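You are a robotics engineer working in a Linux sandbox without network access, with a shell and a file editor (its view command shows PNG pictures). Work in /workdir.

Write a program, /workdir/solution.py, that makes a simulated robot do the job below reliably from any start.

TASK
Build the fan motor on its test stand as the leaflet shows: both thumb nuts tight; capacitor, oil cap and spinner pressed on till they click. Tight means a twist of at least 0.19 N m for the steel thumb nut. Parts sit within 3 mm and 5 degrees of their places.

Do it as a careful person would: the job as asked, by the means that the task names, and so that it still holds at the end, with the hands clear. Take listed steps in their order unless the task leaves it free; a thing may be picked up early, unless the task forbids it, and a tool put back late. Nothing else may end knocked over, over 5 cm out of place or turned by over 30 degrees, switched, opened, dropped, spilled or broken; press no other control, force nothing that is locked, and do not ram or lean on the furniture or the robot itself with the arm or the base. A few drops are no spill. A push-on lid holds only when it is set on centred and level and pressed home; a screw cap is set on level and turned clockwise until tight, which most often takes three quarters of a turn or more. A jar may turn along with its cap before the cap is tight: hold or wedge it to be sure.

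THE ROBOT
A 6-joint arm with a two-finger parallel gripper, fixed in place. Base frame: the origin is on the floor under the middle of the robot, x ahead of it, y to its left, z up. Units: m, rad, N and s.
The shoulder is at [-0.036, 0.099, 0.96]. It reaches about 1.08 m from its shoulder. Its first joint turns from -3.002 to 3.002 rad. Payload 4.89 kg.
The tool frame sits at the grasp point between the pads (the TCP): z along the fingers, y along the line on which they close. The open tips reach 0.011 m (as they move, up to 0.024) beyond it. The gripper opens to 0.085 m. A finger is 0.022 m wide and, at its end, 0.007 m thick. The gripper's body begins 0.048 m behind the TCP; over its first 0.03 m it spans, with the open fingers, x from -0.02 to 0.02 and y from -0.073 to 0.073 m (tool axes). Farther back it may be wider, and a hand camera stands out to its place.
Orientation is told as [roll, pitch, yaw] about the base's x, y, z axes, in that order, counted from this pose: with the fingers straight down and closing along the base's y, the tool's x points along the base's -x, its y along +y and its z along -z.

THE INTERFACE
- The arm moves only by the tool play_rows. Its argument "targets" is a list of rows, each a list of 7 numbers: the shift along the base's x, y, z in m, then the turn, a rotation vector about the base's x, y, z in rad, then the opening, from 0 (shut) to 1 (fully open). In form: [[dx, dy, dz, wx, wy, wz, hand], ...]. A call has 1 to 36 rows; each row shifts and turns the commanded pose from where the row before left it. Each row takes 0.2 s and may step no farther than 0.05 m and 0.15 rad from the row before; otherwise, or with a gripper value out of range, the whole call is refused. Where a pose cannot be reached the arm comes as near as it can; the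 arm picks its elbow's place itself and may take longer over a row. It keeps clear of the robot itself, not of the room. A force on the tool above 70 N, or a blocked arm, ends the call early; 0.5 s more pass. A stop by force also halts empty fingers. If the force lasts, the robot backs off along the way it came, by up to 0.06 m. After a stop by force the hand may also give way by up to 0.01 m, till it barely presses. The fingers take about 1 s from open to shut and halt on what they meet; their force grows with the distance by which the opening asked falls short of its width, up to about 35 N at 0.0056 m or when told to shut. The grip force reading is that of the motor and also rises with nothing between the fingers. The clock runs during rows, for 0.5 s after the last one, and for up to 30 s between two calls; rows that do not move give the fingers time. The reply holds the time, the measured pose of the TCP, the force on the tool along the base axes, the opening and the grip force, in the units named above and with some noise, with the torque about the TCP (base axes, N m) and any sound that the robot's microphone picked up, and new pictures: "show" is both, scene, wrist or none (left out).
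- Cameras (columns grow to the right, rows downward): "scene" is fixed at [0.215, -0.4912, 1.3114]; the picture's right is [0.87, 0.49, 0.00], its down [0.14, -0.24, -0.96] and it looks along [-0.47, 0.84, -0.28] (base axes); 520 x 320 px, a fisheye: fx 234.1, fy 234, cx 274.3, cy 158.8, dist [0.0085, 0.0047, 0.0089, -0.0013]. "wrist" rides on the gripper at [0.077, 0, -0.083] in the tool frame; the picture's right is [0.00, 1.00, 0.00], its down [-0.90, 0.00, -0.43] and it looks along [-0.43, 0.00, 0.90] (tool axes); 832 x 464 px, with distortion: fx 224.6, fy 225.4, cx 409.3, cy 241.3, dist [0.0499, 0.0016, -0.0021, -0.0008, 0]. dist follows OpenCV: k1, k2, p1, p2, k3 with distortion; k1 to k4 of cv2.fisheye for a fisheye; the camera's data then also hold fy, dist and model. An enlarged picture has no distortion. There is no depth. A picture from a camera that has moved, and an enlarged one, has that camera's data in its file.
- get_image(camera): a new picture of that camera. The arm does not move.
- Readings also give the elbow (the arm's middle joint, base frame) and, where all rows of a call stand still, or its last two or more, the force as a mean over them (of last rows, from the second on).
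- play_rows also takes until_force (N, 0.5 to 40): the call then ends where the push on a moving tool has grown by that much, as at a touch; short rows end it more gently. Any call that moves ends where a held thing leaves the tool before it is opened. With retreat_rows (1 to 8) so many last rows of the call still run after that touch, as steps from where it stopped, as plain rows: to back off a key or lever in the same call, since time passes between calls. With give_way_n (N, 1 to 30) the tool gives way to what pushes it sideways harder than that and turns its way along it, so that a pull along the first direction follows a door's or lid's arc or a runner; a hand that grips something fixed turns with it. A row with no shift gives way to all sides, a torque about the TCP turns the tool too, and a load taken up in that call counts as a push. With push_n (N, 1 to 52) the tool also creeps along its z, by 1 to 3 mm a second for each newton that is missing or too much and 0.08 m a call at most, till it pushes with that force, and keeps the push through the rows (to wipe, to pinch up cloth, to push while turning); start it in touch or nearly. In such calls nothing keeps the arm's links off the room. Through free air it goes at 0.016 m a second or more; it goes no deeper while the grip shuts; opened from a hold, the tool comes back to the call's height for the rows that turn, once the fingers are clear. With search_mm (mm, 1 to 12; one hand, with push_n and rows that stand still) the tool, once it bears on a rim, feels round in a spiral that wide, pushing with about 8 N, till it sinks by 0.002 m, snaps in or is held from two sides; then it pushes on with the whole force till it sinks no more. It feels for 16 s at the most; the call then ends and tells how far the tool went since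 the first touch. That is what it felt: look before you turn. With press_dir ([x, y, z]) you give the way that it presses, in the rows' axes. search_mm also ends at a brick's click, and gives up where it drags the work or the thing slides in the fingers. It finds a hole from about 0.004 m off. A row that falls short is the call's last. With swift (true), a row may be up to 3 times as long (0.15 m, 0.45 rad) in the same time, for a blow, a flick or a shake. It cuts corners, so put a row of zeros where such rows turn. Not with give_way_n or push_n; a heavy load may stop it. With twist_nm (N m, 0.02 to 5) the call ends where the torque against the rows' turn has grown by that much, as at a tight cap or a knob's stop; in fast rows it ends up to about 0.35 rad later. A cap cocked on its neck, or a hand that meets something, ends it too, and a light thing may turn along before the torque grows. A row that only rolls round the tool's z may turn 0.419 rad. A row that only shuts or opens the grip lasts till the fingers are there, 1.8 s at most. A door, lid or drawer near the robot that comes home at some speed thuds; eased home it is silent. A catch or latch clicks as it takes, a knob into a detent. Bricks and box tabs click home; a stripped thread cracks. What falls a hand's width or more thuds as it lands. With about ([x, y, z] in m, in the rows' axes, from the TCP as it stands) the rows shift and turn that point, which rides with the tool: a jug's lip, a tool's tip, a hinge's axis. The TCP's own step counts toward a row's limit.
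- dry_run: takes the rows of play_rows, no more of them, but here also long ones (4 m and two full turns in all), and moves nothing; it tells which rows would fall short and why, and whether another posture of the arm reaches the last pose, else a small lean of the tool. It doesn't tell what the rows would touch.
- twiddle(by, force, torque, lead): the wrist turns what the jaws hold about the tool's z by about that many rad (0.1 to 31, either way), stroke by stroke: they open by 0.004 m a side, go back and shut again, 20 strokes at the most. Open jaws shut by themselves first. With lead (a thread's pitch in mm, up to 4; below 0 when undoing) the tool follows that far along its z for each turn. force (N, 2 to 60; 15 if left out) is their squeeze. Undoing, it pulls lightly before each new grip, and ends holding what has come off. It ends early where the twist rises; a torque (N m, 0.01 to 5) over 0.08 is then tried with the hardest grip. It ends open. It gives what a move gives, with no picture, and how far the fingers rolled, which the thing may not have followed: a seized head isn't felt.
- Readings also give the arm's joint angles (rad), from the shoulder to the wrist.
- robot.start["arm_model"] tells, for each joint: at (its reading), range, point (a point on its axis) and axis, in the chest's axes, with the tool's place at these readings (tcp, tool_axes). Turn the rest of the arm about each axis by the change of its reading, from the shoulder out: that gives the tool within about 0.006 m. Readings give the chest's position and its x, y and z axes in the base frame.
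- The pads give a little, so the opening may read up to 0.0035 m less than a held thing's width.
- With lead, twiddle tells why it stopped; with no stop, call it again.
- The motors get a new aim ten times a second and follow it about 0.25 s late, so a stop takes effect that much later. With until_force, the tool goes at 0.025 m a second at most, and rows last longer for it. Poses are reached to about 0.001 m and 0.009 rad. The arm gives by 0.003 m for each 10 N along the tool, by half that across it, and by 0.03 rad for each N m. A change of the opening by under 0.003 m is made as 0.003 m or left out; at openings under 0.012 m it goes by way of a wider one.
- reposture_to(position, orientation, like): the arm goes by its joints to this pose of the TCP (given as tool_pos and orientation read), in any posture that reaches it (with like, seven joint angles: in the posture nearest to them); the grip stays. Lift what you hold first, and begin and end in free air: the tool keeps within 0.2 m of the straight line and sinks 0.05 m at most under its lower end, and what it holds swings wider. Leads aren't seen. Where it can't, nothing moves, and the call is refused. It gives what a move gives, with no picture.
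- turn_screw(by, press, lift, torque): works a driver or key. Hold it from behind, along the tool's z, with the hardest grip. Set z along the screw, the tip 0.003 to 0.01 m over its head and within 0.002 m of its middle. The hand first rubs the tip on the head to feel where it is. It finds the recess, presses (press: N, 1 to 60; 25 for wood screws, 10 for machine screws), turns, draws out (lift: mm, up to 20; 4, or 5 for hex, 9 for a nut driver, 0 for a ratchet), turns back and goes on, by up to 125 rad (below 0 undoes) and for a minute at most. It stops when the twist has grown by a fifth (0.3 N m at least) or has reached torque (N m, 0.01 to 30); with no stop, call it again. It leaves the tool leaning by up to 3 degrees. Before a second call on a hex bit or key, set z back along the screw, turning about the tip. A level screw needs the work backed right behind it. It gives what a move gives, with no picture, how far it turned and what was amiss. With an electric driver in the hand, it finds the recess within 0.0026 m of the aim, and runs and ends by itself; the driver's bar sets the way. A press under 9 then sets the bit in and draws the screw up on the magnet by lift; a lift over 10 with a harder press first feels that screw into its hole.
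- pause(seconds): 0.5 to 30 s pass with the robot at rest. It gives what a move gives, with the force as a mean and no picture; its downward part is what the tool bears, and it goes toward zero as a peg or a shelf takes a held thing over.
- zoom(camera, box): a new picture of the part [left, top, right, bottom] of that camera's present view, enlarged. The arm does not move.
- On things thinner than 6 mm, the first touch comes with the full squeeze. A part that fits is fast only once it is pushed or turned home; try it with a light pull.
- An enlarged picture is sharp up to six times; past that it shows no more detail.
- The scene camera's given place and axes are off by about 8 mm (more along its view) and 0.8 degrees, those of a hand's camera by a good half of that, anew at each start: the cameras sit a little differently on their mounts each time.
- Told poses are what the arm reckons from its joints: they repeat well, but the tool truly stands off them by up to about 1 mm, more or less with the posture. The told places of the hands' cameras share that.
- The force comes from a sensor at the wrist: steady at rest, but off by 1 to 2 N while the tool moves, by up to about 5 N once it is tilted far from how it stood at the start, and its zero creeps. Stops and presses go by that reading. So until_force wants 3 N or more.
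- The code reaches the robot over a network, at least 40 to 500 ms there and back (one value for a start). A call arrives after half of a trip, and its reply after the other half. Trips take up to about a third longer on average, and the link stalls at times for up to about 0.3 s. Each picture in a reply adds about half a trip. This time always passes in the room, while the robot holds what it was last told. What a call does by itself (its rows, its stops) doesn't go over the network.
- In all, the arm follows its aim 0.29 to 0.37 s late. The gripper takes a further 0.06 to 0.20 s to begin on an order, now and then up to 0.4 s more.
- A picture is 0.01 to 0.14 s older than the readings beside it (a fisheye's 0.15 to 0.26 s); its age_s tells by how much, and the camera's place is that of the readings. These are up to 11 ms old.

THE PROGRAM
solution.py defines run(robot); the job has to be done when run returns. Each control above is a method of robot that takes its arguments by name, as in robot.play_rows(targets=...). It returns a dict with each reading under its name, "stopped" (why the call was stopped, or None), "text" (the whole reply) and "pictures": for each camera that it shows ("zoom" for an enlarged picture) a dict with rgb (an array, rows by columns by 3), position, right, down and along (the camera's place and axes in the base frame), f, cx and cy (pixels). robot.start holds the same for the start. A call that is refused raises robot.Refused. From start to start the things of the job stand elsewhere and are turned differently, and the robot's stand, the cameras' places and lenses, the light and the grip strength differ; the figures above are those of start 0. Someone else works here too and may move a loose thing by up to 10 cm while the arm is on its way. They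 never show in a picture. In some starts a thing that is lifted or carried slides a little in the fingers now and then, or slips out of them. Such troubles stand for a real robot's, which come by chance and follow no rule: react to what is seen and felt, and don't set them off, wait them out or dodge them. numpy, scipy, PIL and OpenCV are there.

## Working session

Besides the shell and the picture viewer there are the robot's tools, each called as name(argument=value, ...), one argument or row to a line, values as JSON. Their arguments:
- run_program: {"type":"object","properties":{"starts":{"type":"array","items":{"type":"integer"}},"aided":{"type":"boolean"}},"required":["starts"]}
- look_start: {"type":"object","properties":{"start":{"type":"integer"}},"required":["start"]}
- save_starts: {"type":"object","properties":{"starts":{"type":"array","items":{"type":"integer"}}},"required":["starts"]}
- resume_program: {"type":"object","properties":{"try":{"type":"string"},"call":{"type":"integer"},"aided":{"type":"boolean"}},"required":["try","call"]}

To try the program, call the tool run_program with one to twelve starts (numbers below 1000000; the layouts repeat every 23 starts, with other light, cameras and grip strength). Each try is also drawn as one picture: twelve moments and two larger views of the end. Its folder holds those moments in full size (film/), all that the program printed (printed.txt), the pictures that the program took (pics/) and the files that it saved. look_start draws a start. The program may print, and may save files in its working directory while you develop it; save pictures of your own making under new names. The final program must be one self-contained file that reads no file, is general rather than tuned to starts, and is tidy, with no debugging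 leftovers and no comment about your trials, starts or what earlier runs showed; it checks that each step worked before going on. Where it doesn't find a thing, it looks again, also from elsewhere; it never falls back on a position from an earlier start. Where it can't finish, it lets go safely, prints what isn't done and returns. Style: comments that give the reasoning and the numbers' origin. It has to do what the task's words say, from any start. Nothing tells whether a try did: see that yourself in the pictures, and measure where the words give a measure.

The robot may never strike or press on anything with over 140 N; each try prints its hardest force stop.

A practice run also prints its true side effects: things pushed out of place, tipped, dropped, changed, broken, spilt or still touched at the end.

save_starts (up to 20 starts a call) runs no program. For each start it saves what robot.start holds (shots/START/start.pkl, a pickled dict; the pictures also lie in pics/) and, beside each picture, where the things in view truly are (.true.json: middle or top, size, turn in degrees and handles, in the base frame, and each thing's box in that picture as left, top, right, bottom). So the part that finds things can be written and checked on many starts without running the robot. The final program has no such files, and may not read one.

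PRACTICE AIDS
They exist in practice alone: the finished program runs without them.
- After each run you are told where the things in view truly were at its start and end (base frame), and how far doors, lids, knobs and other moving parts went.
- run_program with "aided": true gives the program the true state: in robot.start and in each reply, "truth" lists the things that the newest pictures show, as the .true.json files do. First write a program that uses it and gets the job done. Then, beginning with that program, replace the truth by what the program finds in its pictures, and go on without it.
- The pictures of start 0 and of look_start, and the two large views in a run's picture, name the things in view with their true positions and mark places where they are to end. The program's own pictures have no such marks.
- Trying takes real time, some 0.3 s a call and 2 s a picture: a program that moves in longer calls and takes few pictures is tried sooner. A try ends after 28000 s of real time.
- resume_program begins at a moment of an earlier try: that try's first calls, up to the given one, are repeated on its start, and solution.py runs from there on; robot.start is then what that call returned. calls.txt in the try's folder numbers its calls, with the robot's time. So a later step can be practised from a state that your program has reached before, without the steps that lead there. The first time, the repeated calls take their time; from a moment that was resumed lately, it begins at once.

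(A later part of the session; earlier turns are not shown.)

View /workdir/runs/032_start1017/film.png

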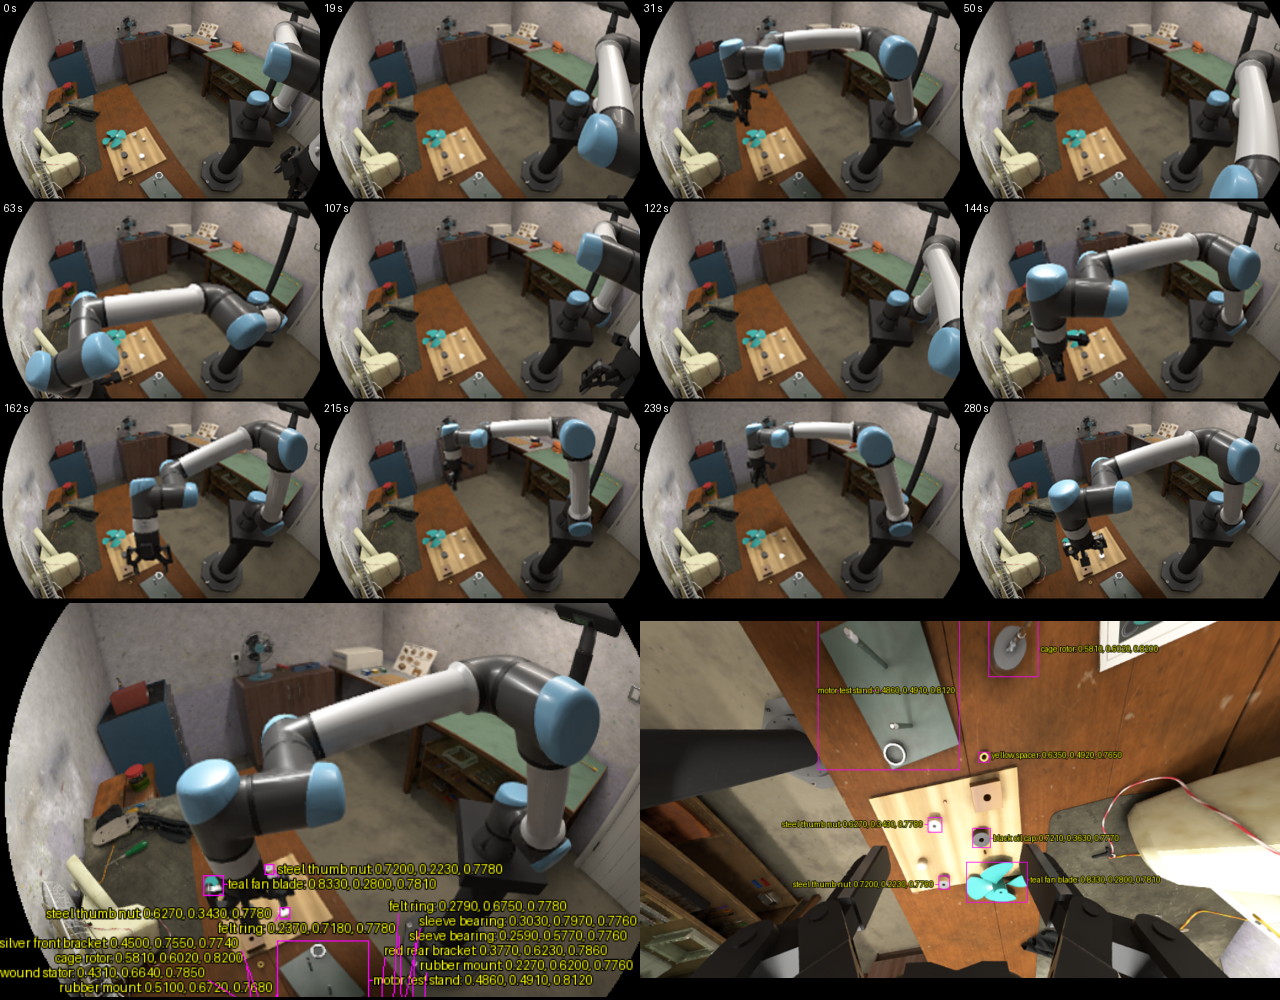

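```bash
cd /workdir && cat src/60_room.py
```

```text
# --------------------------------------------------------- room for the hand

class Hand:
    """The hand in the tool frame, with its fingers anywhere between two openings (mm).

    Sizes of fingers and palm are those of the robot's description; links, camera and the
    housings behind them were measured in pictures of the hand.
    """

    def __init__(self, narrow, wide):
        def pair(depth, inner, outer, low, high):
            outline = octagon(depth, outer - inner)
            return [(outline + (0, side * (inner + outer) / 2), low, high) for side in (-1, 1)]

        front, back = tip_reach(np.array([narrow, wide]) * MM) / MM
        inner, outer = narrow / 2, wide / 2
        self.fingers = Shape(blocks=pair(22, inner, outer + 7.5, back - 9, front)
                             + pair(22, inner, outer + 14, back - 38, back - 9))
        self.body = Shape([(0, 0, 38, -200, -92)], pair(40, inner + 2, outer + 33, -48, back - 38) + [
            (octagon(40, 132 + wide / 4), -92, -48), (octagon(25, 28) + (-42.5, 0), -119, -83),
            (octagon(64, 28) + (68, 0), -115, -83)])
        corners = [[*corner, front * MM] for block in self.fingers.blocks[:2] for corner in block[0]]
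        # Lots of points, each with the step in Terrain.MARGINS that it starts at. The few
        # corners of the tips come first, since they rule out most poses.
        self.lots = [(np.array(corners), 0), (self.fingers.cover(4 * MM), 0), (self.body.cover(10 * MM), 2)]


hand_of = lru_cache(maxsize=None)(Hand)
ANY_HAND = Hand(0, FULL_OPENING / MM)


class Ground:
    """The bench without the kit: its height with what stands on it, and where it is bare."""

    def __init__(self, kin, search, middle):
        self.level, views = search.bench, search.views
        self.grid = grid = Grid(middle - 0.62, middle + 0.62, 1.5 * MM)

        def agreed(mask_of, least_width):
            masks = [np.uint8(mask_of(view, search.paint[view])) for view in views]
            cells = np.uint8(search.share(masks, self.level, grid) > 0.5)
            cells = cv2.morphologyEx(cells, cv2.MORPH_CLOSE, disc(4))
            return cv2.morphologyEx(cells, cv2.MORPH_OPEN, disc(least_width / 2 / grid.cell))

        # The leaflet and the old fan's housing are brighter in all colours than wood is in red.
        bright = 0.85 * np.median([np.median(view.rgb[..., 0]) for view in views])
        tall = agreed(lambda v, paint: search.backdrop[v] & ~paint["teal"] & (v.rgb.min(2) > bright), 0.012)
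        boxes = agreed(lambda v, paint: search.backdrop[v] & paint["red"], 0.03)
        self.bare = agreed(lambda v, paint: paint["wood"], 0.02)
        # Seen from the robot, tall things hide all behind their foot. Behind it they are taken
        # to rise like the leaflet, which leans back by 20 degrees and is 0.26 m high.
        polar = dict(center=tuple(grid.cells(kin.base)), maxRadius=1000)
        tall, bare = (cv2.warpPolar(mask, (1000, 3600), flags=cv2.WARP_FILL_OUTLIERS, **polar)
                      for mask in (tall, self.bare))
        behind = np.maximum.accumulate(tall & (np.cumsum(bare, 1, np.int16) > 60), 1)
        # The leaflet's dark drawings leave gaps of up to 6 degrees.
        behind = np.cumsum(cv2.morphologyEx(behind, cv2.MORPH_CLOSE, np.ones((61, 1))), 1, np.int16)
        behind = cv2.warpPolar(behind, grid.shape[::-1], flags=cv2.WARP_INVERSE_MAP | cv2.WARP_FILL_OUTLIERS, **polar)
        rise = np.minimum(behind * grid.cell / np.tan(20 * DEG), 0.28)
        self.top = np.float32(self.level + np.maximum(rise, 0.06 * boxes))


class Terrain:
    """The height of everything on the bench, cell by cell. All counts as solid down to the
    bench, so from a pose that has room the way straight up is free as well."""

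    MARGINS = np.array([1.5, 3, 4.5, 7.5, 10.5, 15]) * MM    # sideways
    HEADROOM = np.array([0.4, 1.5, 2, 2.5, 4, 6]) * MM       # and upward, with each of them
    JOINT = 0.058                                            # radius of the wrist's housings

    def __init__(self, kin, ground, things):
        self.kin, self.ground, self.grid, self.top = kin, ground, ground.grid, ground.top.copy()
        for thing in things:
            skin = thing.skin
            np.maximum.at(self.top.ravel(), self.index(skin), skin[:, 2])
        self.top = cv2.morphologyEx(self.top, cv2.MORPH_CLOSE, np.ones((3, 3)))
        self.limits = [(cv2.dilate(self.top, disc(round(margin / self.grid.cell))) + headroom).ravel()
                       for margin, headroom in zip(self.MARGINS, np.float32(self.HEADROOM))]
        span = 2 * int(self.JOINT / self.grid.cell) + 1
        self.joint_limit = cv2.dilate(self.top, np.ones((span, span))).ravel() + self.JOINT

    def index(self, points):
        rows, columns = self.grid.shape
        u, v = (np.clip((points[..., k] - self.grid.origin[k]) / self.grid.cell + 0.5, 0, size - 1)
                .astype(int) for k, size in enumerate((columns, rows)))
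        return v * columns + u

    def room(self, poses, lots):
        """For each tool pose, how many of four growing margins hand and arm keep."""
        centre, wrist, beside, elbow = self.kin.solve(poses)[2]
        joints = np.stack([centre, wrist, (wrist + beside) / 2]
                          + [beside + k * (elbow - beside) for k in (0, 0.2, 0.4)], 1)
        room = 4 * (joints[..., 2] > self.joint_limit[self.index(joints)]).all(1)
        # This is the planner's inner loop: single precision, and straight into cell numbers.
        rows, columns = self.grid.shape
        to_cells = np.diag([1 / self.grid.cell] * 2 + [1, 1]) @ shift(*(self.grid.cell / 2 - self.grid.origin))
        placing = np.float32(np.swapaxes(to_cells @ poses, 0, 1)[:3])
        for points, first in lots:
            alive, points = np.flatnonzero(room), np.float32(np.c_[points, np.ones(len(points))].T)
            for chunk in np.array_split(alive, len(alive) * points.shape[1] // 50000 + 1):
                u, v, z = placing[:, chunk] @ points
                cells = np.int32(v.clip(0, rows - 1)) * columns + np.int32(u.clip(0, columns - 1))
                for level in (3, 2, 1, 0):
                    hit = (z <= self.limits[first + level].take(cells)).any(1)
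                    chunk, z, cells = chunk[hit], z[hit], cells[hit]
                    room[chunk] = np.minimum(room[chunk], level)
        return room

    def rate(self, poses, lots, rise, budget=np.inf):
        """The cost of tool poses: infinite where they collide, where the arm cannot also reach so
        far above them, or beyond a budget. One unit is a slight drawback, five a grave one."""
        flat = poses.reshape(-1, 4, 4)
        budget = np.broadcast_to(budget, poses.shape[:-2]).ravel()
        lean = angle(flat[:, :3, 2], -UP)
        cost = np.where(lean < 72 * DEG, 1.5 * (lean / (45 * DEG)) ** 3, np.inf)
        fit = np.flatnonzero(cost < budget)
        raised = shift(z=rise) @ flat[fit]
        joints, left, _ = self.kin.solve(raised)
        cost[fit] += np.where(self.kin.reaches(flat[fit]) & self.kin.reaches(raised),
                              0.2 * abs(joints[:, 5]) + 2 * np.maximum(1 - left / 0.025, 0), np.inf)
        fit = cost < budget
        cost[fit] += np.array([np.inf, 4, 1.5, 0.5, 0])[self.room(flat[fit], lots)]
        return np.where(fit, cost, np.inf).reshape(poses.shape[:-2])

    def free_spots(self, radius, count=4):
        """Bare places in easy reach where a part may be put down, with their costs."""
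        flat = self.ground.bare & (self.top < self.ground.level + 3 * MM)
        free = cv2.distanceTransform(flat, cv2.DIST_L2, 5)[::6, ::6].ravel() * self.grid.cell
        spots = self.grid.points(np.argwhere(np.ones_like(flat[::6, ::6]))[:, ::-1] * 6, self.ground.level)
        reach = np.linalg.norm((spots - self.kin.base)[:, :2], axis=1)
        cost = np.where(free > radius + 0.02, 25 * np.maximum(0.11 - free, 0) + 8 * abs(reach - 0.72), np.inf)
        chosen = []
        while len(chosen) < count and cost.min() < 4:
            chosen.append((spots[cost.argmin()], cost.min()))
            cost[np.linalg.norm(spots - chosen[-1][0], axis=1) < 0.08] = np.inf
        return chosen


# -------------------------------------------------------------------- grasps

GAP = 3.5    # mm between an open pad and the part


class Grip:
    """A way to pinch a part, in mm: across its y between two heights, where it is so wide and
    flat for such a length; or, endwise, across its z on faces of that width.

    x: how far off the part's axis that is. give: how far a soft part is squashed.
    cost: as in Terrain.rate.
    """

    def __init__(self, kind, width, low, high, length=0, x=0, give=0, endwise=False, cost=0):
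        self.kind, self.length, self.endwise, self.cost = kind, length, endwise, cost
        self.face = 0.7 * np.array([width, width]) if endwise else np.array([length, high - low])
        self.frame = pose(turn([np.pi / 2 * endwise, 0, 0]), np.array([x, 0, (low + high) / 2]) * MM)
        width = high - low if endwise else width
        self.span = (width - give, width + 2 * GAP)
        self.width, self.opening = width * MM, (width + 2 * GAP) * MM
        # Only when told to shut do the fingers press with their whole force.
        self.shut = (width - give) * MM if give else 0.0

    @property
    def hand(self):
        return hand_of(*self.span)

    def squash(self, opening):
        """How the part is deformed between the pads, which sink into a soft one by 0.5 mm."""
        narrowed = min((opening + 0.5 * MM) / self.width, 1) if self.shut else 1
        return self.frame @ np.diag([1, narrowed, 1, 1]) @ inv(self.frame)

    @cached_property
    def grasps(self):
        """Tool poses in the part's frame and their costs, best first."""
        pitches = np.array([0, 6, 12, 18, 25, 32, 40, 48, 55, 62, 68, 75, 90, 105, 120, 135, 150, 165])
        pitches = np.r_[pitches, -pitches[1:], 180] if self.kind.folds or not self.endwise else [0, 180]
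        pitch, aside, depth = (v.ravel() for v in np.meshgrid(
            np.multiply(pitches, DEG), np.arange(-12, 13, 3.0), np.arange(-15, 22, 1.0)))
        axes = turn(np.outer(np.pi - pitch, [0, 1, 0]))
        tips = aside[:, None] * axes[..., 0] + depth[:, None] * axes[..., 2]
        # Where the face meets the pad, which is 22 wide and 37 long.
        across, up = (9j, 13j) if self.face[0] else (1j, 41j)
        face = np.mgrid[-0.5:0.5:across, 0:1, -0.5:0.5:up].reshape(3, -1).T * np.insert(self.face, 1, 0)
        x, z = (axes[..., k] @ face.T - reach[:, None] for k, reach in ((0, aside), (2, depth)))
        met = (abs(x) < 11) & (z < 0) & (z > -37)
        overlap = np.where(met, face[:, 2], -99).max(1) - np.where(met, face[:, 2], 99).min(1)
        off = abs(np.sum(x * met, 1)) / np.maximum(met.sum(1), 1)
        cost = (self.cost + 0.4 * (min(self.face[1], 13) - np.minimum(overlap, 13))
                + np.interp(off, [0, 7.5, 10], [0, 0.9, 4]) + 0.8 * abs(pitch) * (not self.endwise)
                + 0.03 * (abs(aside) + abs(depth - self.face[1] / 2)))
        if self.shut:
            # Pads that barely overlap a soft part may ride up over its edge.
            cost += 7 * np.maximum(5.2 - overlap, 0)
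        good = (overlap >= 3.2) & (off < 10) & (z.max(1) > -self.face[1] - 6) & (z.min(1) < -3)
        grasps, turns = pose(axes[good], tips[good] * MM) @ shift(z=-tip_reach(self.width)), np.eye(4)[None]
        if self.endwise:
            # The hand may come round the other way,
            turns = pose(turn([[0, 0, 0], [np.pi, 0, 0]]))
        elif self.kind.folds and not self.length:
            # and from any side to a round hub, but to a post only from its free sides.
            turns = spin(np.array([90, 270] if self.frame[0, 3] else range(0, 360 // self.kind.folds, 45)) * DEG)
        grasps = (self.frame @ turns[:, None] @ grasps).reshape(-1, 4, 4)
        # What hangs behind the fingers cannot be seen by the hand camera.
        hidden = np.maximum(-at(inv(grasps), self.kind.shape.middle)[:, 0] - 8 * MM, 0)
        cost = np.tile(cost[good], len(turns)) + 80 * hidden
        order = np.argsort(cost)
        return grasps[order], cost[order]

    def fits(self, grasp):
        """Whether the hand meets the part with the pads' faces only."""
        hand, skin = hand_of(self.width / MM + 1, self.span[1]), apply(inv(grasp), self.kind.shape.sparse)
        return not (hand.fingers.contains(skin, 0.3 * MM).any() or hand.body.contains(skin, 2 * MM).any())


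NUT_GRIP = Grip(NUT, 25, 8, 19)
GRIPS = (
    Grip(CAPACITOR, 26, 1, 39), Grip(CAPACITOR, 26, 0, 40, endwise=True),
    Grip(MOUNT, 18, 0, 14, give=4.5), Grip(MOUNT, 18, 0, 14, give=4, endwise=True),
    Grip(REAR, 36, 0, 6, length=88), Grip(REAR, 24, 6, 12, cost=2), Grip(REAR, 24, 0, 12, endwise=True, cost=3),
    Grip(REAR, 14, 6, 24, x=STUDS[1], cost=5),
    Grip(BEARING, 15.6, 0, 14), Grip(BEARING, 15.6, 0, 14, endwise=True),
    Grip(FELT, 28, 0, 7, give=4),
    Grip(STATOR, 58, 7, 25, length=56), Grip(STATOR, 55, 0.5, 31.5, endwise=True, cost=3),
    Grip(ROTOR, 5.4, 81, 120), Grip(ROTOR, 7.6, 43, 81), Grip(ROTOR, 37.2, 19, 43),
    Grip(SPACER, 14.2, 0, 11), Grip(SPACER, 14.2, 0, 11, endwise=True),
    Grip(FRONT, 36, 15, 21, length=88), Grip(FRONT, 24, 21, 27, cost=2),
    Grip(FRONT, 24, 15, 27, endwise=True, cost=3), Grip(FRONT, 14, 0, 15, x=STUDS[1], cost=5),
    NUT_GRIP, Grip(NUT, 14, 0, 19, endwise=True),
    Grip(CAP, 34.3, 0, 17), Grip(FAN, 30, 0, 28), Grip(SPINNER, 22, 0, 11.5))

Move = namedtuple("Move", "cost price grip start pick goal place")


def likenesses(kind, flips=False):
    """The moves that leave a part looking the same."""
    turns = spin(np.linspace(0, 2 * np.pi, kind.folds or 24, endpoint=False))
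    if flips and kind.reversible:
        return np.vstack([turns, turns @ pose(turn([np.pi, 0, 0]), kind.shape.height * UP)])
    return turns


def way_out(tool):
    """The steepest way up that runs along the pads, so that open fingers leave a part untouched."""
    closing = tool[..., :3, 1]
    return unit(UP - closing * closing[..., 2:])


def best_move(terrain, thing, goals, rise, shunned=()):
    """The best way to take a thing to one of some (poses, cost) goals in one grasp, or None.

    The arm must reach so far above the goal, too. Picks like the shunned ones are avoided.
    """
    def rate(poses, grip, rise, budget):
        slant = abs(poses[..., 2, 1])
        cost = terrain.rate(poses, grip.hand.lots, rise, budget - 6 * slant) + 6 * slant
        askew = np.isfinite(cost) & (slant > 0.1)
        backed = pose(p=0.02 * way_out(poses[askew])) @ poses[askew]
        cost[askew] += np.where(terrain.room(backed, grip.hand.lots) > 0, 0, np.inf)
        return cost

    starts = thing.pose @ likenesses(thing.kind, flips=True)
    ends = np.vstack([poses for poses, _ in goals])
    prices = np.concatenate([[price] * len(poses) for poses, price in goals])[:, None]
    best = None
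    for grip in (grip for grip in GRIPS if grip.kind is thing.kind):
        # One of the first grasps mostly does, so they are tried in growing lots.
        for grasps, cost in zip(*(np.split(v, 4 * np.arange(3, int(len(v) ** 0.5 / 2)) ** 2) for v in grip.grasps)):
            # Gains of less than a fifth of a unit are not worth the search.
            budget = (best.cost - 0.2 if best else np.inf) - cost
            if budget[0] < prices.min():
                break
            picks = starts[:, None] @ grasps
            taking = rate(picks, grip, 0.035, budget - prices.min())
            for tried in shunned:
                taking += 3 * (np.linalg.norm(picks[..., :3, :3] - tried[:3, :3], axis=(2, 3)) < 0.6)
            usable = np.flatnonzero(np.isfinite(taking).any(0))
            usable = usable[[grip.fits(grasp) for grasp in grasps[usable]]]
            giving = prices + rate(ends[:, None] @ grasps[usable], grip, rise,
                                   budget[usable] - taking[:, usable].min(0) - prices)
            total = cost[usable] + taking[:, usable].min(0) + giving.min(0)
            if total.min(initial=np.inf) < (best.cost if best else np.inf):
                n = total.argmin()
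                i, j, k = taking[:, usable[n]].argmin(), giving[:, n].argmin(), usable[n]
                best = Move(total[n], prices[j, 0], grip, starts[i], picks[i, k], ends[j], ends[j] @ grasps[k])
    return best


def stopovers(terrain, thing):
    """Poses in which a part may be put down to be taken anew, with their costs."""
    kind, goals = thing.kind, []
    yaws = spin(np.arange(0, 360, 15) * DEG)
    tilts = [] if kind is ROTOR else [(0, 0, 0)]
    if kind.folds:
        # A plate that has tumbled is let go with an edge on the bench, and tips onto its foot.
        # From upside down it may have to rest on its side first.
        tilts += [(roll, pitch, price) for roll, pitch, price in (
            (25, 0, 1.5), (45, 0, 3), (0, 25, 3), (0, 50, 5), (95, 0, 9), (145 if kind is REAR else 115, 0, 10))
            if (roll + pitch + 30) * DEG < thing.tilt]
    elif kind.shape.height < 21 * MM:
        # A squat part topples beyond some 45 degrees, so from 25 it settles on its foot.
        tilts.append((0, 25, 1.5))
    for spot, cost in terrain.free_spots(kind.shape.radius):
        attitudes = [(yaws @ pose(turn(np.array([roll, pitch, 0]) * side * DEG)), price)
                     for roll, pitch, price in tilts for side in (1, -1)[:1 + (price > 0)]]
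        for aside in () if thing.relaid else (-45, 0, 45):
            # Failing that it may lie with its top toward the robot, where a leaning hand comes from.
            facing = terrain.kin.azimuth(spot) + np.pi + aside * DEG
            lying = (spin(facing - np.arctan2(*thing.pose[1::-1, 2])) @ thing.pose if kind.folds
                     else pose(frame(heading(facing), UP)))
            attitudes.append((lying @ likenesses(kind), (16 if kind.folds else 6) + abs(aside) / 45))
        if np.linalg.norm((thing.centre - spot)[:2]) > 0.1:
            # As a last resort it is only brought out into the open, as it lies.
            attitudes.append((yaws @ thing.pose, 30))
        for poses, price in attitudes:
            foot = at(poses, kind.shape.middle)
            foot[:, 2] = apply(poses[0], kind.shape.sparse)[:, 2].min()
            goals.append((pose(p=spot - foot) @ poses, cost + price))
    return goals


def plan(terrain, thing, goals, rise, shunned=()):
    """The next move toward some goals, and whether it gets there; else it is a stopover."""
    direct = best_move(terrain, thing, goals, rise, shunned)
    # A part whose tilt cannot be seen well is first stood on the bench, which sets it upright.
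    sure = thing.kind.vague < 5 * DEG or angle(thing.pose[:3, 2], UP) < 1 * DEG
    if direct and direct.cost < 9 and sure:
        return direct, True
    stop = best_move(terrain, thing, stopovers(terrain, thing), 0.03, shunned)
    if stop and direct and sure:
        onward = best_move(terrain, Thing(thing.kind, stop.goal), goals, rise)
        if not onward or stop.cost - stop.price + onward.cost > direct.cost:
            stop = None
    return (stop, False) if stop else (direct, True)
```

```bash
cd /workdir && cat src/55_find.py; cat dev/replay.py
```

```text
# ------------------------------------------------------------- finding parts
# A colour is told by a = log(red / green) and b = log(green / blue). Shade hardly changes
# them, and a colour cast only shifts them; they are shifted back until felt is at (0, 0).

LEVEL = np.diag([30, 30, 30, 1e5, 1e5, 2.0])    # holds a fit upright
FLAT = np.diag([30, 30, 1e5, 1e5, 1e5, 2.0])    # and at its height, too
BENCH_COLOUR = np.array([0.40, 0.43])
STAND_COLOUR = np.array([-0.13, -0.03])
COLOURS = {
    "slate": lambda a, b: (abs(a + 0.135) < 0.05) & (abs(b + 0.03) < 0.065),
    "grey": lambda a, b: (abs(a + 0.005) < 0.075) & (abs(b + 0.105) < 0.09),
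    "white": lambda a, b: (abs(a) < 0.07) & (abs(b - 0.02) < 0.085),
    "red": lambda a, b: (a > 0.45) & (b < 0.25 * a),
    "teal": lambda a, b: (a < -0.3) & (abs(b + 0.05) < 0.15),
    "blue": lambda a, b: b < -0.3,
    "yellow": lambda a, b: (abs(a - 0.15) < 0.19) & (b > a + 0.45),
    "bronze": lambda a, b: (a > 0.25) & (b > a + 0.19) & (b < a + 0.7),
    "copper": lambda a, b: (a > 0.5) & (b > 0.55 * a) & (b < a + 0.2),
    "pine": lambda a, b: (abs(a - 0.16) < 0.1) & (abs(b - 0.27) < 0.15),
    "wood": lambda a, b: (a > 0.085) & (b > 0.45 * a + 0.08),
    "bench": lambda a, b: (a > 0.26) & (b > 0.45 * a + 0.08),
}


def chroma(rgb):
    tone = np.log(cv2.GaussianBlur(rgb.astype(np.float32), (0, 0), 1.3) + 8)
    return tone[..., :2] - tone[..., 1:]


def cast_by_bench(pictures):
    """The colour cast, from the commonest brown in some pictures: that of the bench top."""
    colours = np.vstack([chroma(rgb)[::4, ::4].reshape(-1, 2) for rgb in pictures])
    middle = BENCH_COLOUR + [0.05, 0.12]    # workshop light is warm
    for radius in (0.2, 0.15, 0.1):
        near = np.linalg.norm(colours - middle, axis=1) < radius
        middle = np.median(colours[near], axis=0) if near.any() else middle
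    return middle - BENCH_COLOUR


def cast_by_stand(views, stand):
    """The colour cast, more exactly, from the stand's plain plate."""
    spots = apply(stand, np.mgrid[-70:71:10, -45:46:10, 13:14].reshape(3, -1).T * MM)
    seen = [sample(chroma(view.rgb), view.project(spots)[None])[0][view.shows(view.project(spots))]
            for view in views]
    return np.median(np.vstack(seen), axis=0) - STAND_COLOUR


class Paint:
    """For each colour, the pixels that have it; packed, as those of many pictures are kept."""

    def __init__(self, rgb, cast):
        a, b = np.moveaxis(chroma(rgb), -1, 0).copy() - np.float32(cast)[:, None, None]
        masks = {name: test(a, b) for name, test in COLOURS.items()}
        # Glare has no colour: it is steel or pale pine.
        least, pale = np.minimum.reduce(cv2.split(rgb)), (rgb[..., 0] > 235) & (b > 0.12)
        masks["grey"] |= (least > 240) | (least > 215) & masks["white"]
        masks["pine"] |= pale
        masks["ground"] = masks["wood"] | masks["slate"] | pale
        self.bits, self.width = {name: np.packbits(mask, 1) for name, mask in masks.items()}, rgb.shape[1]

    def __getitem__(self, colour):
        return np.unpackbits(self.bits[colour], 1, self.width)


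def disc(radius):
    return cv2.getStructuringElement(cv2.MORPH_ELLIPSE, (2 * int(radius) + 1,) * 2)


def silhouette(view, points, grow):
    """The pixels that a thing covers, from the points of its skin."""
    mask = np.zeros(view.rgb.shape[:2], np.uint8)
    pixels = view.project(points)
    shown = view.shows(pixels, 0)
    if shown.any():
        u, v = np.rint(pixels[shown]).astype(int).T
        mask[v, u] = 1
        mask = cv2.dilate(mask, disc((grow + 1.3 * MM) * view.scale(points[shown].mean(0))))
    return mask


def best_views(views, point, radius, most=5):
    """The views that show the most of a ball, from as many sides as can be."""
    def margin(view):
        pixel = view.project(point)
        return min(*pixel, *(view.size - pixel)) / abs(view.scale(point)) / radius

    left, chosen = sorted((v for v in views if margin(v) > 0.3), key=margin, reverse=True), []
    while left and len(chosen) < most:
        chosen.append(max(left, key=lambda v: min(margin(v), 1) * min(
            [angle(v.eye - point, other.eye - point) for other in chosen] + [0.5])))
        left.remove(chosen[-1])
    return chosen


class Thing:
    """A part, a board or the stand, where it is."""

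    def __init__(self, kind, T, support=1.0):
        self.kind, self.pose, self.support = kind, T, support
        self.fitted = False
        self.relaid = False    # its last move brought it no nearer to upright

    @property
    def tilt(self):
        tilt = angle(self.pose[:3, 2], UP)
        return min(tilt, np.pi - tilt) if self.kind.reversible else tilt

    @property
    def centre(self):
        return at(self.pose, self.kind.core)

    @property
    def skin(self):
        return apply(self.pose, self.kind.shape.skin)


def screens(point, radius, things):
    """The things that may hide something of this radius at this point."""
    return [(t.kind.shape, t.pose) for t in things if t.kind not in BOARDS and np.linalg.norm(
        at(t.pose, t.kind.shape.middle) - point) < t.kind.shape.radius + radius + 0.02]


def spot_stand(view, bench):
    """Where a wide view shows a slate patch in a ring of wood, and how clearly (0 to 1)."""
    paint, middle = Paint(view.rgb, cast_by_bench([view.rgb])), view.on_level(view.size / 2, bench)
    grid = Grid(middle - 0.6, middle + 0.6, 5 * MM)
    score = 1
    for mask, kernel in ((paint["slate"], disc(11)),
                         (paint["wood"] | paint["pine"], disc(28) - np.pad(disc(22), 6))):
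        score = score * cv2.filter2D(np.float32(view.from_above(mask, grid, bench)), -1, kernel / kernel.sum())
    _, best, _, cell = cv2.minMaxLoc(score)
    return best, grid.points(cell, bench)


class Search:
    """Looks for parts in a set of views: colour proposes a place, and edges decide."""

    def __init__(self, views, bench, cast, known=(), stray=0.17):
        """Parts are sought no farther than stray from the boards and the stand."""
        self.views, self.bench, self.known, self.stray = views, bench, [], stray
        # The kit is laid out no higher than the rotor board's block.
        self.ceiling = bench + 32 * MM
        corners = np.vstack([view.footprint(bench) for view in views])
        middle = np.median(corners, axis=0)
        self.grid = Grid(np.maximum(corners.min(0), middle - 0.65),
                         np.minimum(corners.max(0), middle + 0.65), 2 * MM)
        self.paint = {view: Paint(view.rgb, cast) for view in views}
        self.taken = {view: np.zeros(view.rgb.shape[:2], np.uint8) for view in views}
        for thing in known:
            self.add(thing)
        self.backdrop = {view: self.wide_areas(view) for view in views}

    def add(self, thing):
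        """Takes a thing as known. Parts may lie on a board, the stand's plate or the fan."""
        self.known.append(thing)
        if thing.kind not in (FAN, *BOARDS):
            skin = thing.skin[thing.kind.shape.skin[:, 2] > (15 * MM if thing.kind is STAND else -1)]
            for view in self.views:
                self.taken[view] |= self.covered(view, thing.kind, skin)

    def covered(self, view, kind, skin):
        return silhouette(view, skin, 1 * MM)

    def wide_areas(self, view):
        """What is not wood and is wider than any part: floor, mat, leaflet, the hand itself."""
        cell = 3 * MM * view.scale(view.on_level(view.size / 2, self.bench))
        other = 1 - (self.paint[view]["ground"] | self.taken[view])
        other = cv2.resize(np.float32(other), None, fx=1 / cell, fy=1 / cell, interpolation=cv2.INTER_AREA)
        wide = np.uint8(cv2.GaussianBlur(other * (1 - cv2.resize(
            self.paint[view]["teal"], other.shape[::-1])), (0, 0), 8) > 0.66)
        joined = cv2.morphologyEx(np.uint8(other > 0.5), cv2.MORPH_OPEN, disc(1))
        for _ in range(24):
            wide = cv2.dilate(wide, np.ones((3, 3))) & joined
        return cv2.resize(cv2.dilate(wide, disc(1)), tuple(view.size), interpolation=cv2.INTER_NEAREST)

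    def share(self, masks, z, grid=None):
        """For each cell at height z, the share of the views in which it is marked."""
        grid = grid or self.grid
        seen, marked = np.zeros((2, *grid.shape), np.float32)
        for view, mask in zip(self.views, masks):
            part, cells = grid.window(view.footprint(z))
            if min(part.shape) > 0:
                flat = view.from_above(mask + 1, part, z)
                seen[cells] += flat > 0
                marked[cells] += flat > 1
        return marked / (seen + 0.5) * (seen > 1)

    def seeds(self, kind):
        """Places where the views agree on a patch of the part's colour and size, clearest first."""
        masks = [self.paint[view][kind.colour] & ~self.taken[view] for view in self.views]
        if kind.colour in ("grey", "white"):
            masks = [mask & ~self.backdrop[view] for view, mask in zip(self.views, masks)]
        sigma = 0.6 * kind.patch / self.grid.cell
        level, best = np.zeros((2, *self.grid.shape), np.float32)
        for z in np.arange(self.bench + 8 * MM, self.ceiling + 32 * MM, 4 * MM):
            agreed = self.share(masks, z) ** 2
            strength = cv2.GaussianBlur(agreed, (0, 0), sigma) - cv2.GaussianBlur(agreed, (0, 0), 2 * sigma)
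            level[strength > best], best = z, np.maximum(strength, best)
        peaks = (best == cv2.dilate(best, np.ones((2 * int(1.5 * sigma) + 1,) * 2))) & (best > 0.004)
        seeds = [self.grid.points([u, v], level[v, u])
                 for v, u in sorted(np.argwhere(peaks), key=lambda cell: -best[tuple(cell)])]
        homes = np.vstack([thing.skin[::20] for thing in self.known if thing.kind.fixed])
        return [seed for seed in seeds if np.linalg.norm(homes - seed, axis=1).min() < self.stray]

    def slab(self, kind):
        """The stand or a board, or None: each large patch of its colour is tried turned four ways."""
        agreed = self.share([self.paint[view][kind.colour] for view in self.views], self.bench + 0.01)
        agreed = cv2.morphologyEx(np.uint8(agreed > 0.4), cv2.MORPH_OPEN, disc(3))
        fits = []
        for contour in cv2.findContours(agreed, cv2.RETR_EXTERNAL, cv2.CHAIN_APPROX_NONE)[0]:
            middle, size, yaw = cv2.minAreaRect(contour)
            middle = self.grid.points(middle, self.bench)
            free = all(np.linalg.norm(t.centre - middle) > 0.1 for t in self.known if t.kind.fixed)
            if min(size) * self.grid.cell < 1.2 * kind.patch or not free:
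                continue
            views = best_views(self.views, middle, kind.patch, 8)
            rough = [shift(*middle) @ spin(yaw * DEG + k * np.pi / 2) for k in range(4)]
            rough += list(scan(kind.shape, kind.turns(0, 0), kind.core, middle + kind.core, 0.03, views))
            for T in rough:
                T[2, 3] = self.bench
                fits.append(fit_edges(kind.shape, T, views, 8 * MM, FLAT, rounds=8))
        if fits:
            T, support = fit_edges(kind.shape, max(fits, key=lambda fit: fit[1])[0], self.views, 3 * MM, FLAT)
            if support > 0.6 * kind.clear:
                return Thing(kind, T, support)
        return None

    def stands_out(self, thing, views):
        """Whether a thing shows its colour, and the bench or something known shows around it."""
        contrast, ground = [], []
        for view in views:
            inner = silhouette(view, thing.skin, 0) > self.taken[view]
            outer = silhouette(view, thing.skin, 7 * MM) > silhouette(view, thing.skin, 2 * MM)
            if inner.any() and outer.any():
                paint = self.paint[view]
                contrast.append(paint[thing.kind.colour][inner].mean() - paint[thing.kind.colour][outer].mean())
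                ground.append((paint["ground"] | paint["teal"] | self.taken[view])[outer].mean())
        return len(ground) > 0 and np.mean(contrast) > 0.06 and np.mean(ground) > 0.35

    def settle(self, kind, T, views):
        """Fits a rough pose; what nearly stands upright is also tried as standing quite upright."""
        shape, hiding = kind.shape, screens(at(T, kind.core), kind.shape.radius, self.known)
        reach = max(2 * MM, shape.radius / 14)
        things = [Thing(kind, *fit_edges(shape, T, views, reach, screens=hiding))]
        T, sunk = things[0].pose, self.bench - things[0].skin[:, 2].min()
        if 2 * MM < sunk < 4.5 * MM:
            # Glare on steel misleads about depth by a few millimetres, but the bench is solid.
            things.append(Thing(kind, *fit_edges(shape, shift(z=sunk) @ T, views, reach, FLAT, hiding)))
        if angle(T[:3, 2], UP) < kind.vague:
            T = pose(swing(T[:3, 2], UP) @ T[:3, :3], at(T, kind.core)) @ shift(*-kind.core)
            T, support = fit_edges(shape, T, views, reach, LEVEL, hiding)
            things.append(Thing(kind, T, support + 0.03))
        return [thing for thing in things if self.rests(thing.skin)]

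    def rests(self, skin):
        """Whether a part may lie there."""
        return self.bench - 2 * MM < skin[:, 2].min() < self.ceiling

    def match(self, kind, seed, tilts, views, guesses=()):
        """The pose near a seed whose edges the views bear out best, or None."""
        poses = list(guesses)
        for least, most in tilts:
            poses += list(scan(kind.shape, kind.turns(least, most), kind.core,
                               seed - min(0.25 * kind.patch, 8 * MM) * UP, 4 * MM + 0.4 * kind.patch,
                               views, (8 if kind.folds else 4) if most else 1, self.bench))
        return max((thing for T in poses for thing in self.settle(kind, T, views)),
                   key=lambda thing: thing.support, default=None)

    def recognise(self, kind, seed, tilts, guesses=()):
        """A part of this kind near a seed, or None."""
        views = best_views(self.views, seed, kind.patch)
        best = self.match(kind, seed, tilts, views, guesses) if len(views) > 1 else None
        if best and best.support > 0.55 * kind.clear and self.stands_out(best, views):
            return best
        return None

    def find(self, kind, count, thorough):
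        """Up to count parts of a kind: only clear ones, or else the best at any tilt."""
        if kind.fixed:
            return [thing for thing in [self.slab(kind)] if thing]
        seeds, found = self.seeds(kind), []
        for tilts in kind.tilts if thorough else kind.tilts[:1]:
            for seed in seeds[:count + (3 if kind.folds else 6)]:
                thing = self.recognise(kind, seed, tilts)
                if thing is None:
                    continue
                rivals = [t for t in found if np.linalg.norm(t.centre - thing.centre) < kind.patch]
                if all(rival.support < thing.support for rival in rivals):
                    found = [t for t in found if t not in rivals] + [thing]
                found.sort(key=lambda t: -t.support)
                if len(found) >= count and found[count - 1].support > kind.clear:
                    return found[:count]
        return [thing for thing in found if thorough or thing.support > kind.clear][:count]

    def complete(self, wanted):
        """Adds what is lacking of (kind, count) pairs. Doubtful things are left till the end,
        when everything that they might be taken for is known."""
        for thorough in (False, True):
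            for kind, count in wanted:
                lacking = count - sum(thing.kind is kind for thing in self.known)
                for thing in self.find(kind, lacking, thorough) if lacking > 0 else ():
                    self.add(thing)


class Quest(Search):
    """A search for one part that may have got anywhere: onto known things, or among the clutter."""

    def __init__(self, views, cast, terrain, known, kind, stray=0.17):
        self.kind, self.terrain = kind, terrain
        super().__init__(views, terrain.ground.level, cast, known, stray)
        self.low_ceiling, self.ceiling = self.ceiling, max(thing.skin[:, 2].max() for thing in known) + 2 * MM

    def covered(self, view, kind, skin):
        """The part's colour counts even on top of known things, unless they may have it too."""
        covered = super().covered(view, kind, skin)
        return covered if self.kind.colour in ("grey", kind.colour) else covered & ~self.paint[view][self.kind.colour]

    def in_the_open(self, point):
        """The leaflet has drawings of all the parts."""
        return self.terrain.ground.top.ravel()[self.terrain.index(point)] < self.bench + 0.03

    def seeds(self, kind):
        return [seed for seed in super().seeds(kind) if self.in_the_open(seed)]

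    def rests(self, skin):
        gap = (skin[:, 2] - self.terrain.top.ravel()[self.terrain.index(skin)]).min()
        return super().rests(skin) and (gap < 4 * MM or skin[:, 2].min() < self.low_ceiling)

    def match(self, kind, seed, tilts, views, guesses=()):
        """A large part's seed may be well off its middle; a poor match is still nearer to it."""
        best = super().match(kind, seed, tilts, views, guesses)
        if best and kind.folds and best.support < 0.75 * kind.clear:
            best = super().match(kind, best.centre, tilts, views, [best.pose]) or best
        return best

    def stands_out(self, thing, views):
        """On the mat no bench shows around it, so there the edges alone must vouch for it."""
        twins = [t for t in self.known if np.linalg.norm(t.centre - thing.centre) < thing.kind.patch]
        return super().stands_out(thing, views) or thing.support > 0.75 * thing.kind.clear and not twins

    def candidates(self):
        """The best find on the open bench; then the best where the backdrop is searched as well,
        wherever it differs from the 5 cm around."""
        yield from self.find(self.kind, 1, True)
        for view in self.views:
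            usual = cv2.medianBlur(view.rgb, 2 * int(0.025 * view.scale(view.on_level(view.size / 2, self.bench))) + 1)
            self.backdrop[view] &= abs(np.log((view.rgb + 8.0) / (usual + 8.0))).max(2) < 0.25
        yield from self.find(self.kind, 1, True)
"""replays a traced run's replies to the current src: memory, time and drift of the commands"""
import sys,pickle,glob,time,os,resource,gc
d=sys.argv[1]; last=int(sys.argv[2])
import numpy as np
st,L=pickle.load(open(f'/workdir/runs/{d}/log.pkl','rb')); L=L[:last]
for c in L: c[2].pop('truth',None)
gc.collect(); r0=rss(); print('log',r0)
for f in sorted(glob.glob('/workdir/src/*.py')): exec(compile(open(f).read(),f,'exec'))
print('loaded %.0f'%rss())
files=sorted(glob.glob(f'/workdir/runs/{d}/pics/*_zoom.png'),key=lambda f:int(f.split('/')[-1].split('_')[0]))
class End(BaseException): pass
class R:
    start=st; n=0; z=0; worst=0
    class Refused(Exception): pass
    def __getattr__(s,name):
        def call(**kw):
            if R.n>=len(L): raise End
            nm,k,r=L[R.n]; R.n+=1
            if nm!=name: print('diverged at',R.n); raise End
            if nm=='zoom':
                r=dict(r,pictures={'zoom':dict(r['pictures']['zoom'],rgb=cv2.imread(files[R.z])[...,::-1].copy())}); R.z+=1
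            else:
                e=np.abs(np.sum(kw['targets'],0)-np.sum(k['targets'],0))[:3].max()*1e3
                if e>max(R.worst,.05): print('  call',R.n,'off %.2f mm'%e); R.worst=e
                if e>20: raise End
            return r
        return call
P={}; stack=[]
def hook(o,name):
    f=o[name] if isinstance(o,dict) else getattr(o,name)
    def g(*a,**k):
        if stack: stack[-1]=max(stack[-1],hwm())
        reset(); stack.append(0); t=time.process_time(); b=rss()
        try: return f(*a,**k)
        finally:
            h=max(stack.pop(),hwm()); p=P.setdefault(f.__qualname__,[0,0,0,0]); p[0]=max(p[0],h); p[1]=max(p[1],h-b); p[2]+=time.process_time()-t; p[3]+=1
            if stack: stack[-1]=max(stack[-1],h)
    o.__setitem__(name,g) if isinstance(o,dict) else setattr(o,name,g)
for n in 'calibrate match_bench scan best_move cast_by_bench cast_by_stand spot_stand'.split(): hook(globals(),n)
for c,ns in ((Search,'__init__ seeds slab complete'),(Ground,'__init__'),(Terrain,'__init__'),(Workplace,'survey take_stock inspect confirm seek look'),(Builder,'fit')):
    for n in ns.split(): hook(c,n)
b=Builder(R())
try:
    b.work.survey(); print(' '.join('%s%d'%(t.kind.name.split()[-1][:3],100*t.support) for t in b.work.things)); s0=pickle.load(open(f'/workdir/runs/{d}/state0.pkl','rb')); E=inv(s0['work']['mount_error'])@b.work.mount_error; print('cal diff',E[:3,3]/MM,rotvec(E[:3,:3])*1e3,(b.work.bench-s0['work']['bench'])/MM); g=pickle.load(open(f'/workdir/runs/{d}/ground.pkl','rb')); print('ground diff',(abs(g[3]-b.work.ground.top)>.01).mean(),(g[2]!=b.work.ground.bare).mean()); b.work.take_stock(); b.work.inspect(); b.clear_stand()
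    for s in STEPS: b.fit(s)
except End: pass
print('calls',R.n,'rss %.0f'%rss(),'cpu %.0f'%time.process_time())
for k,v in P.items(): print('%-22s peak %4.0f  own %4.0f  cpu %5.1f  n %d'%(k,*v))
```

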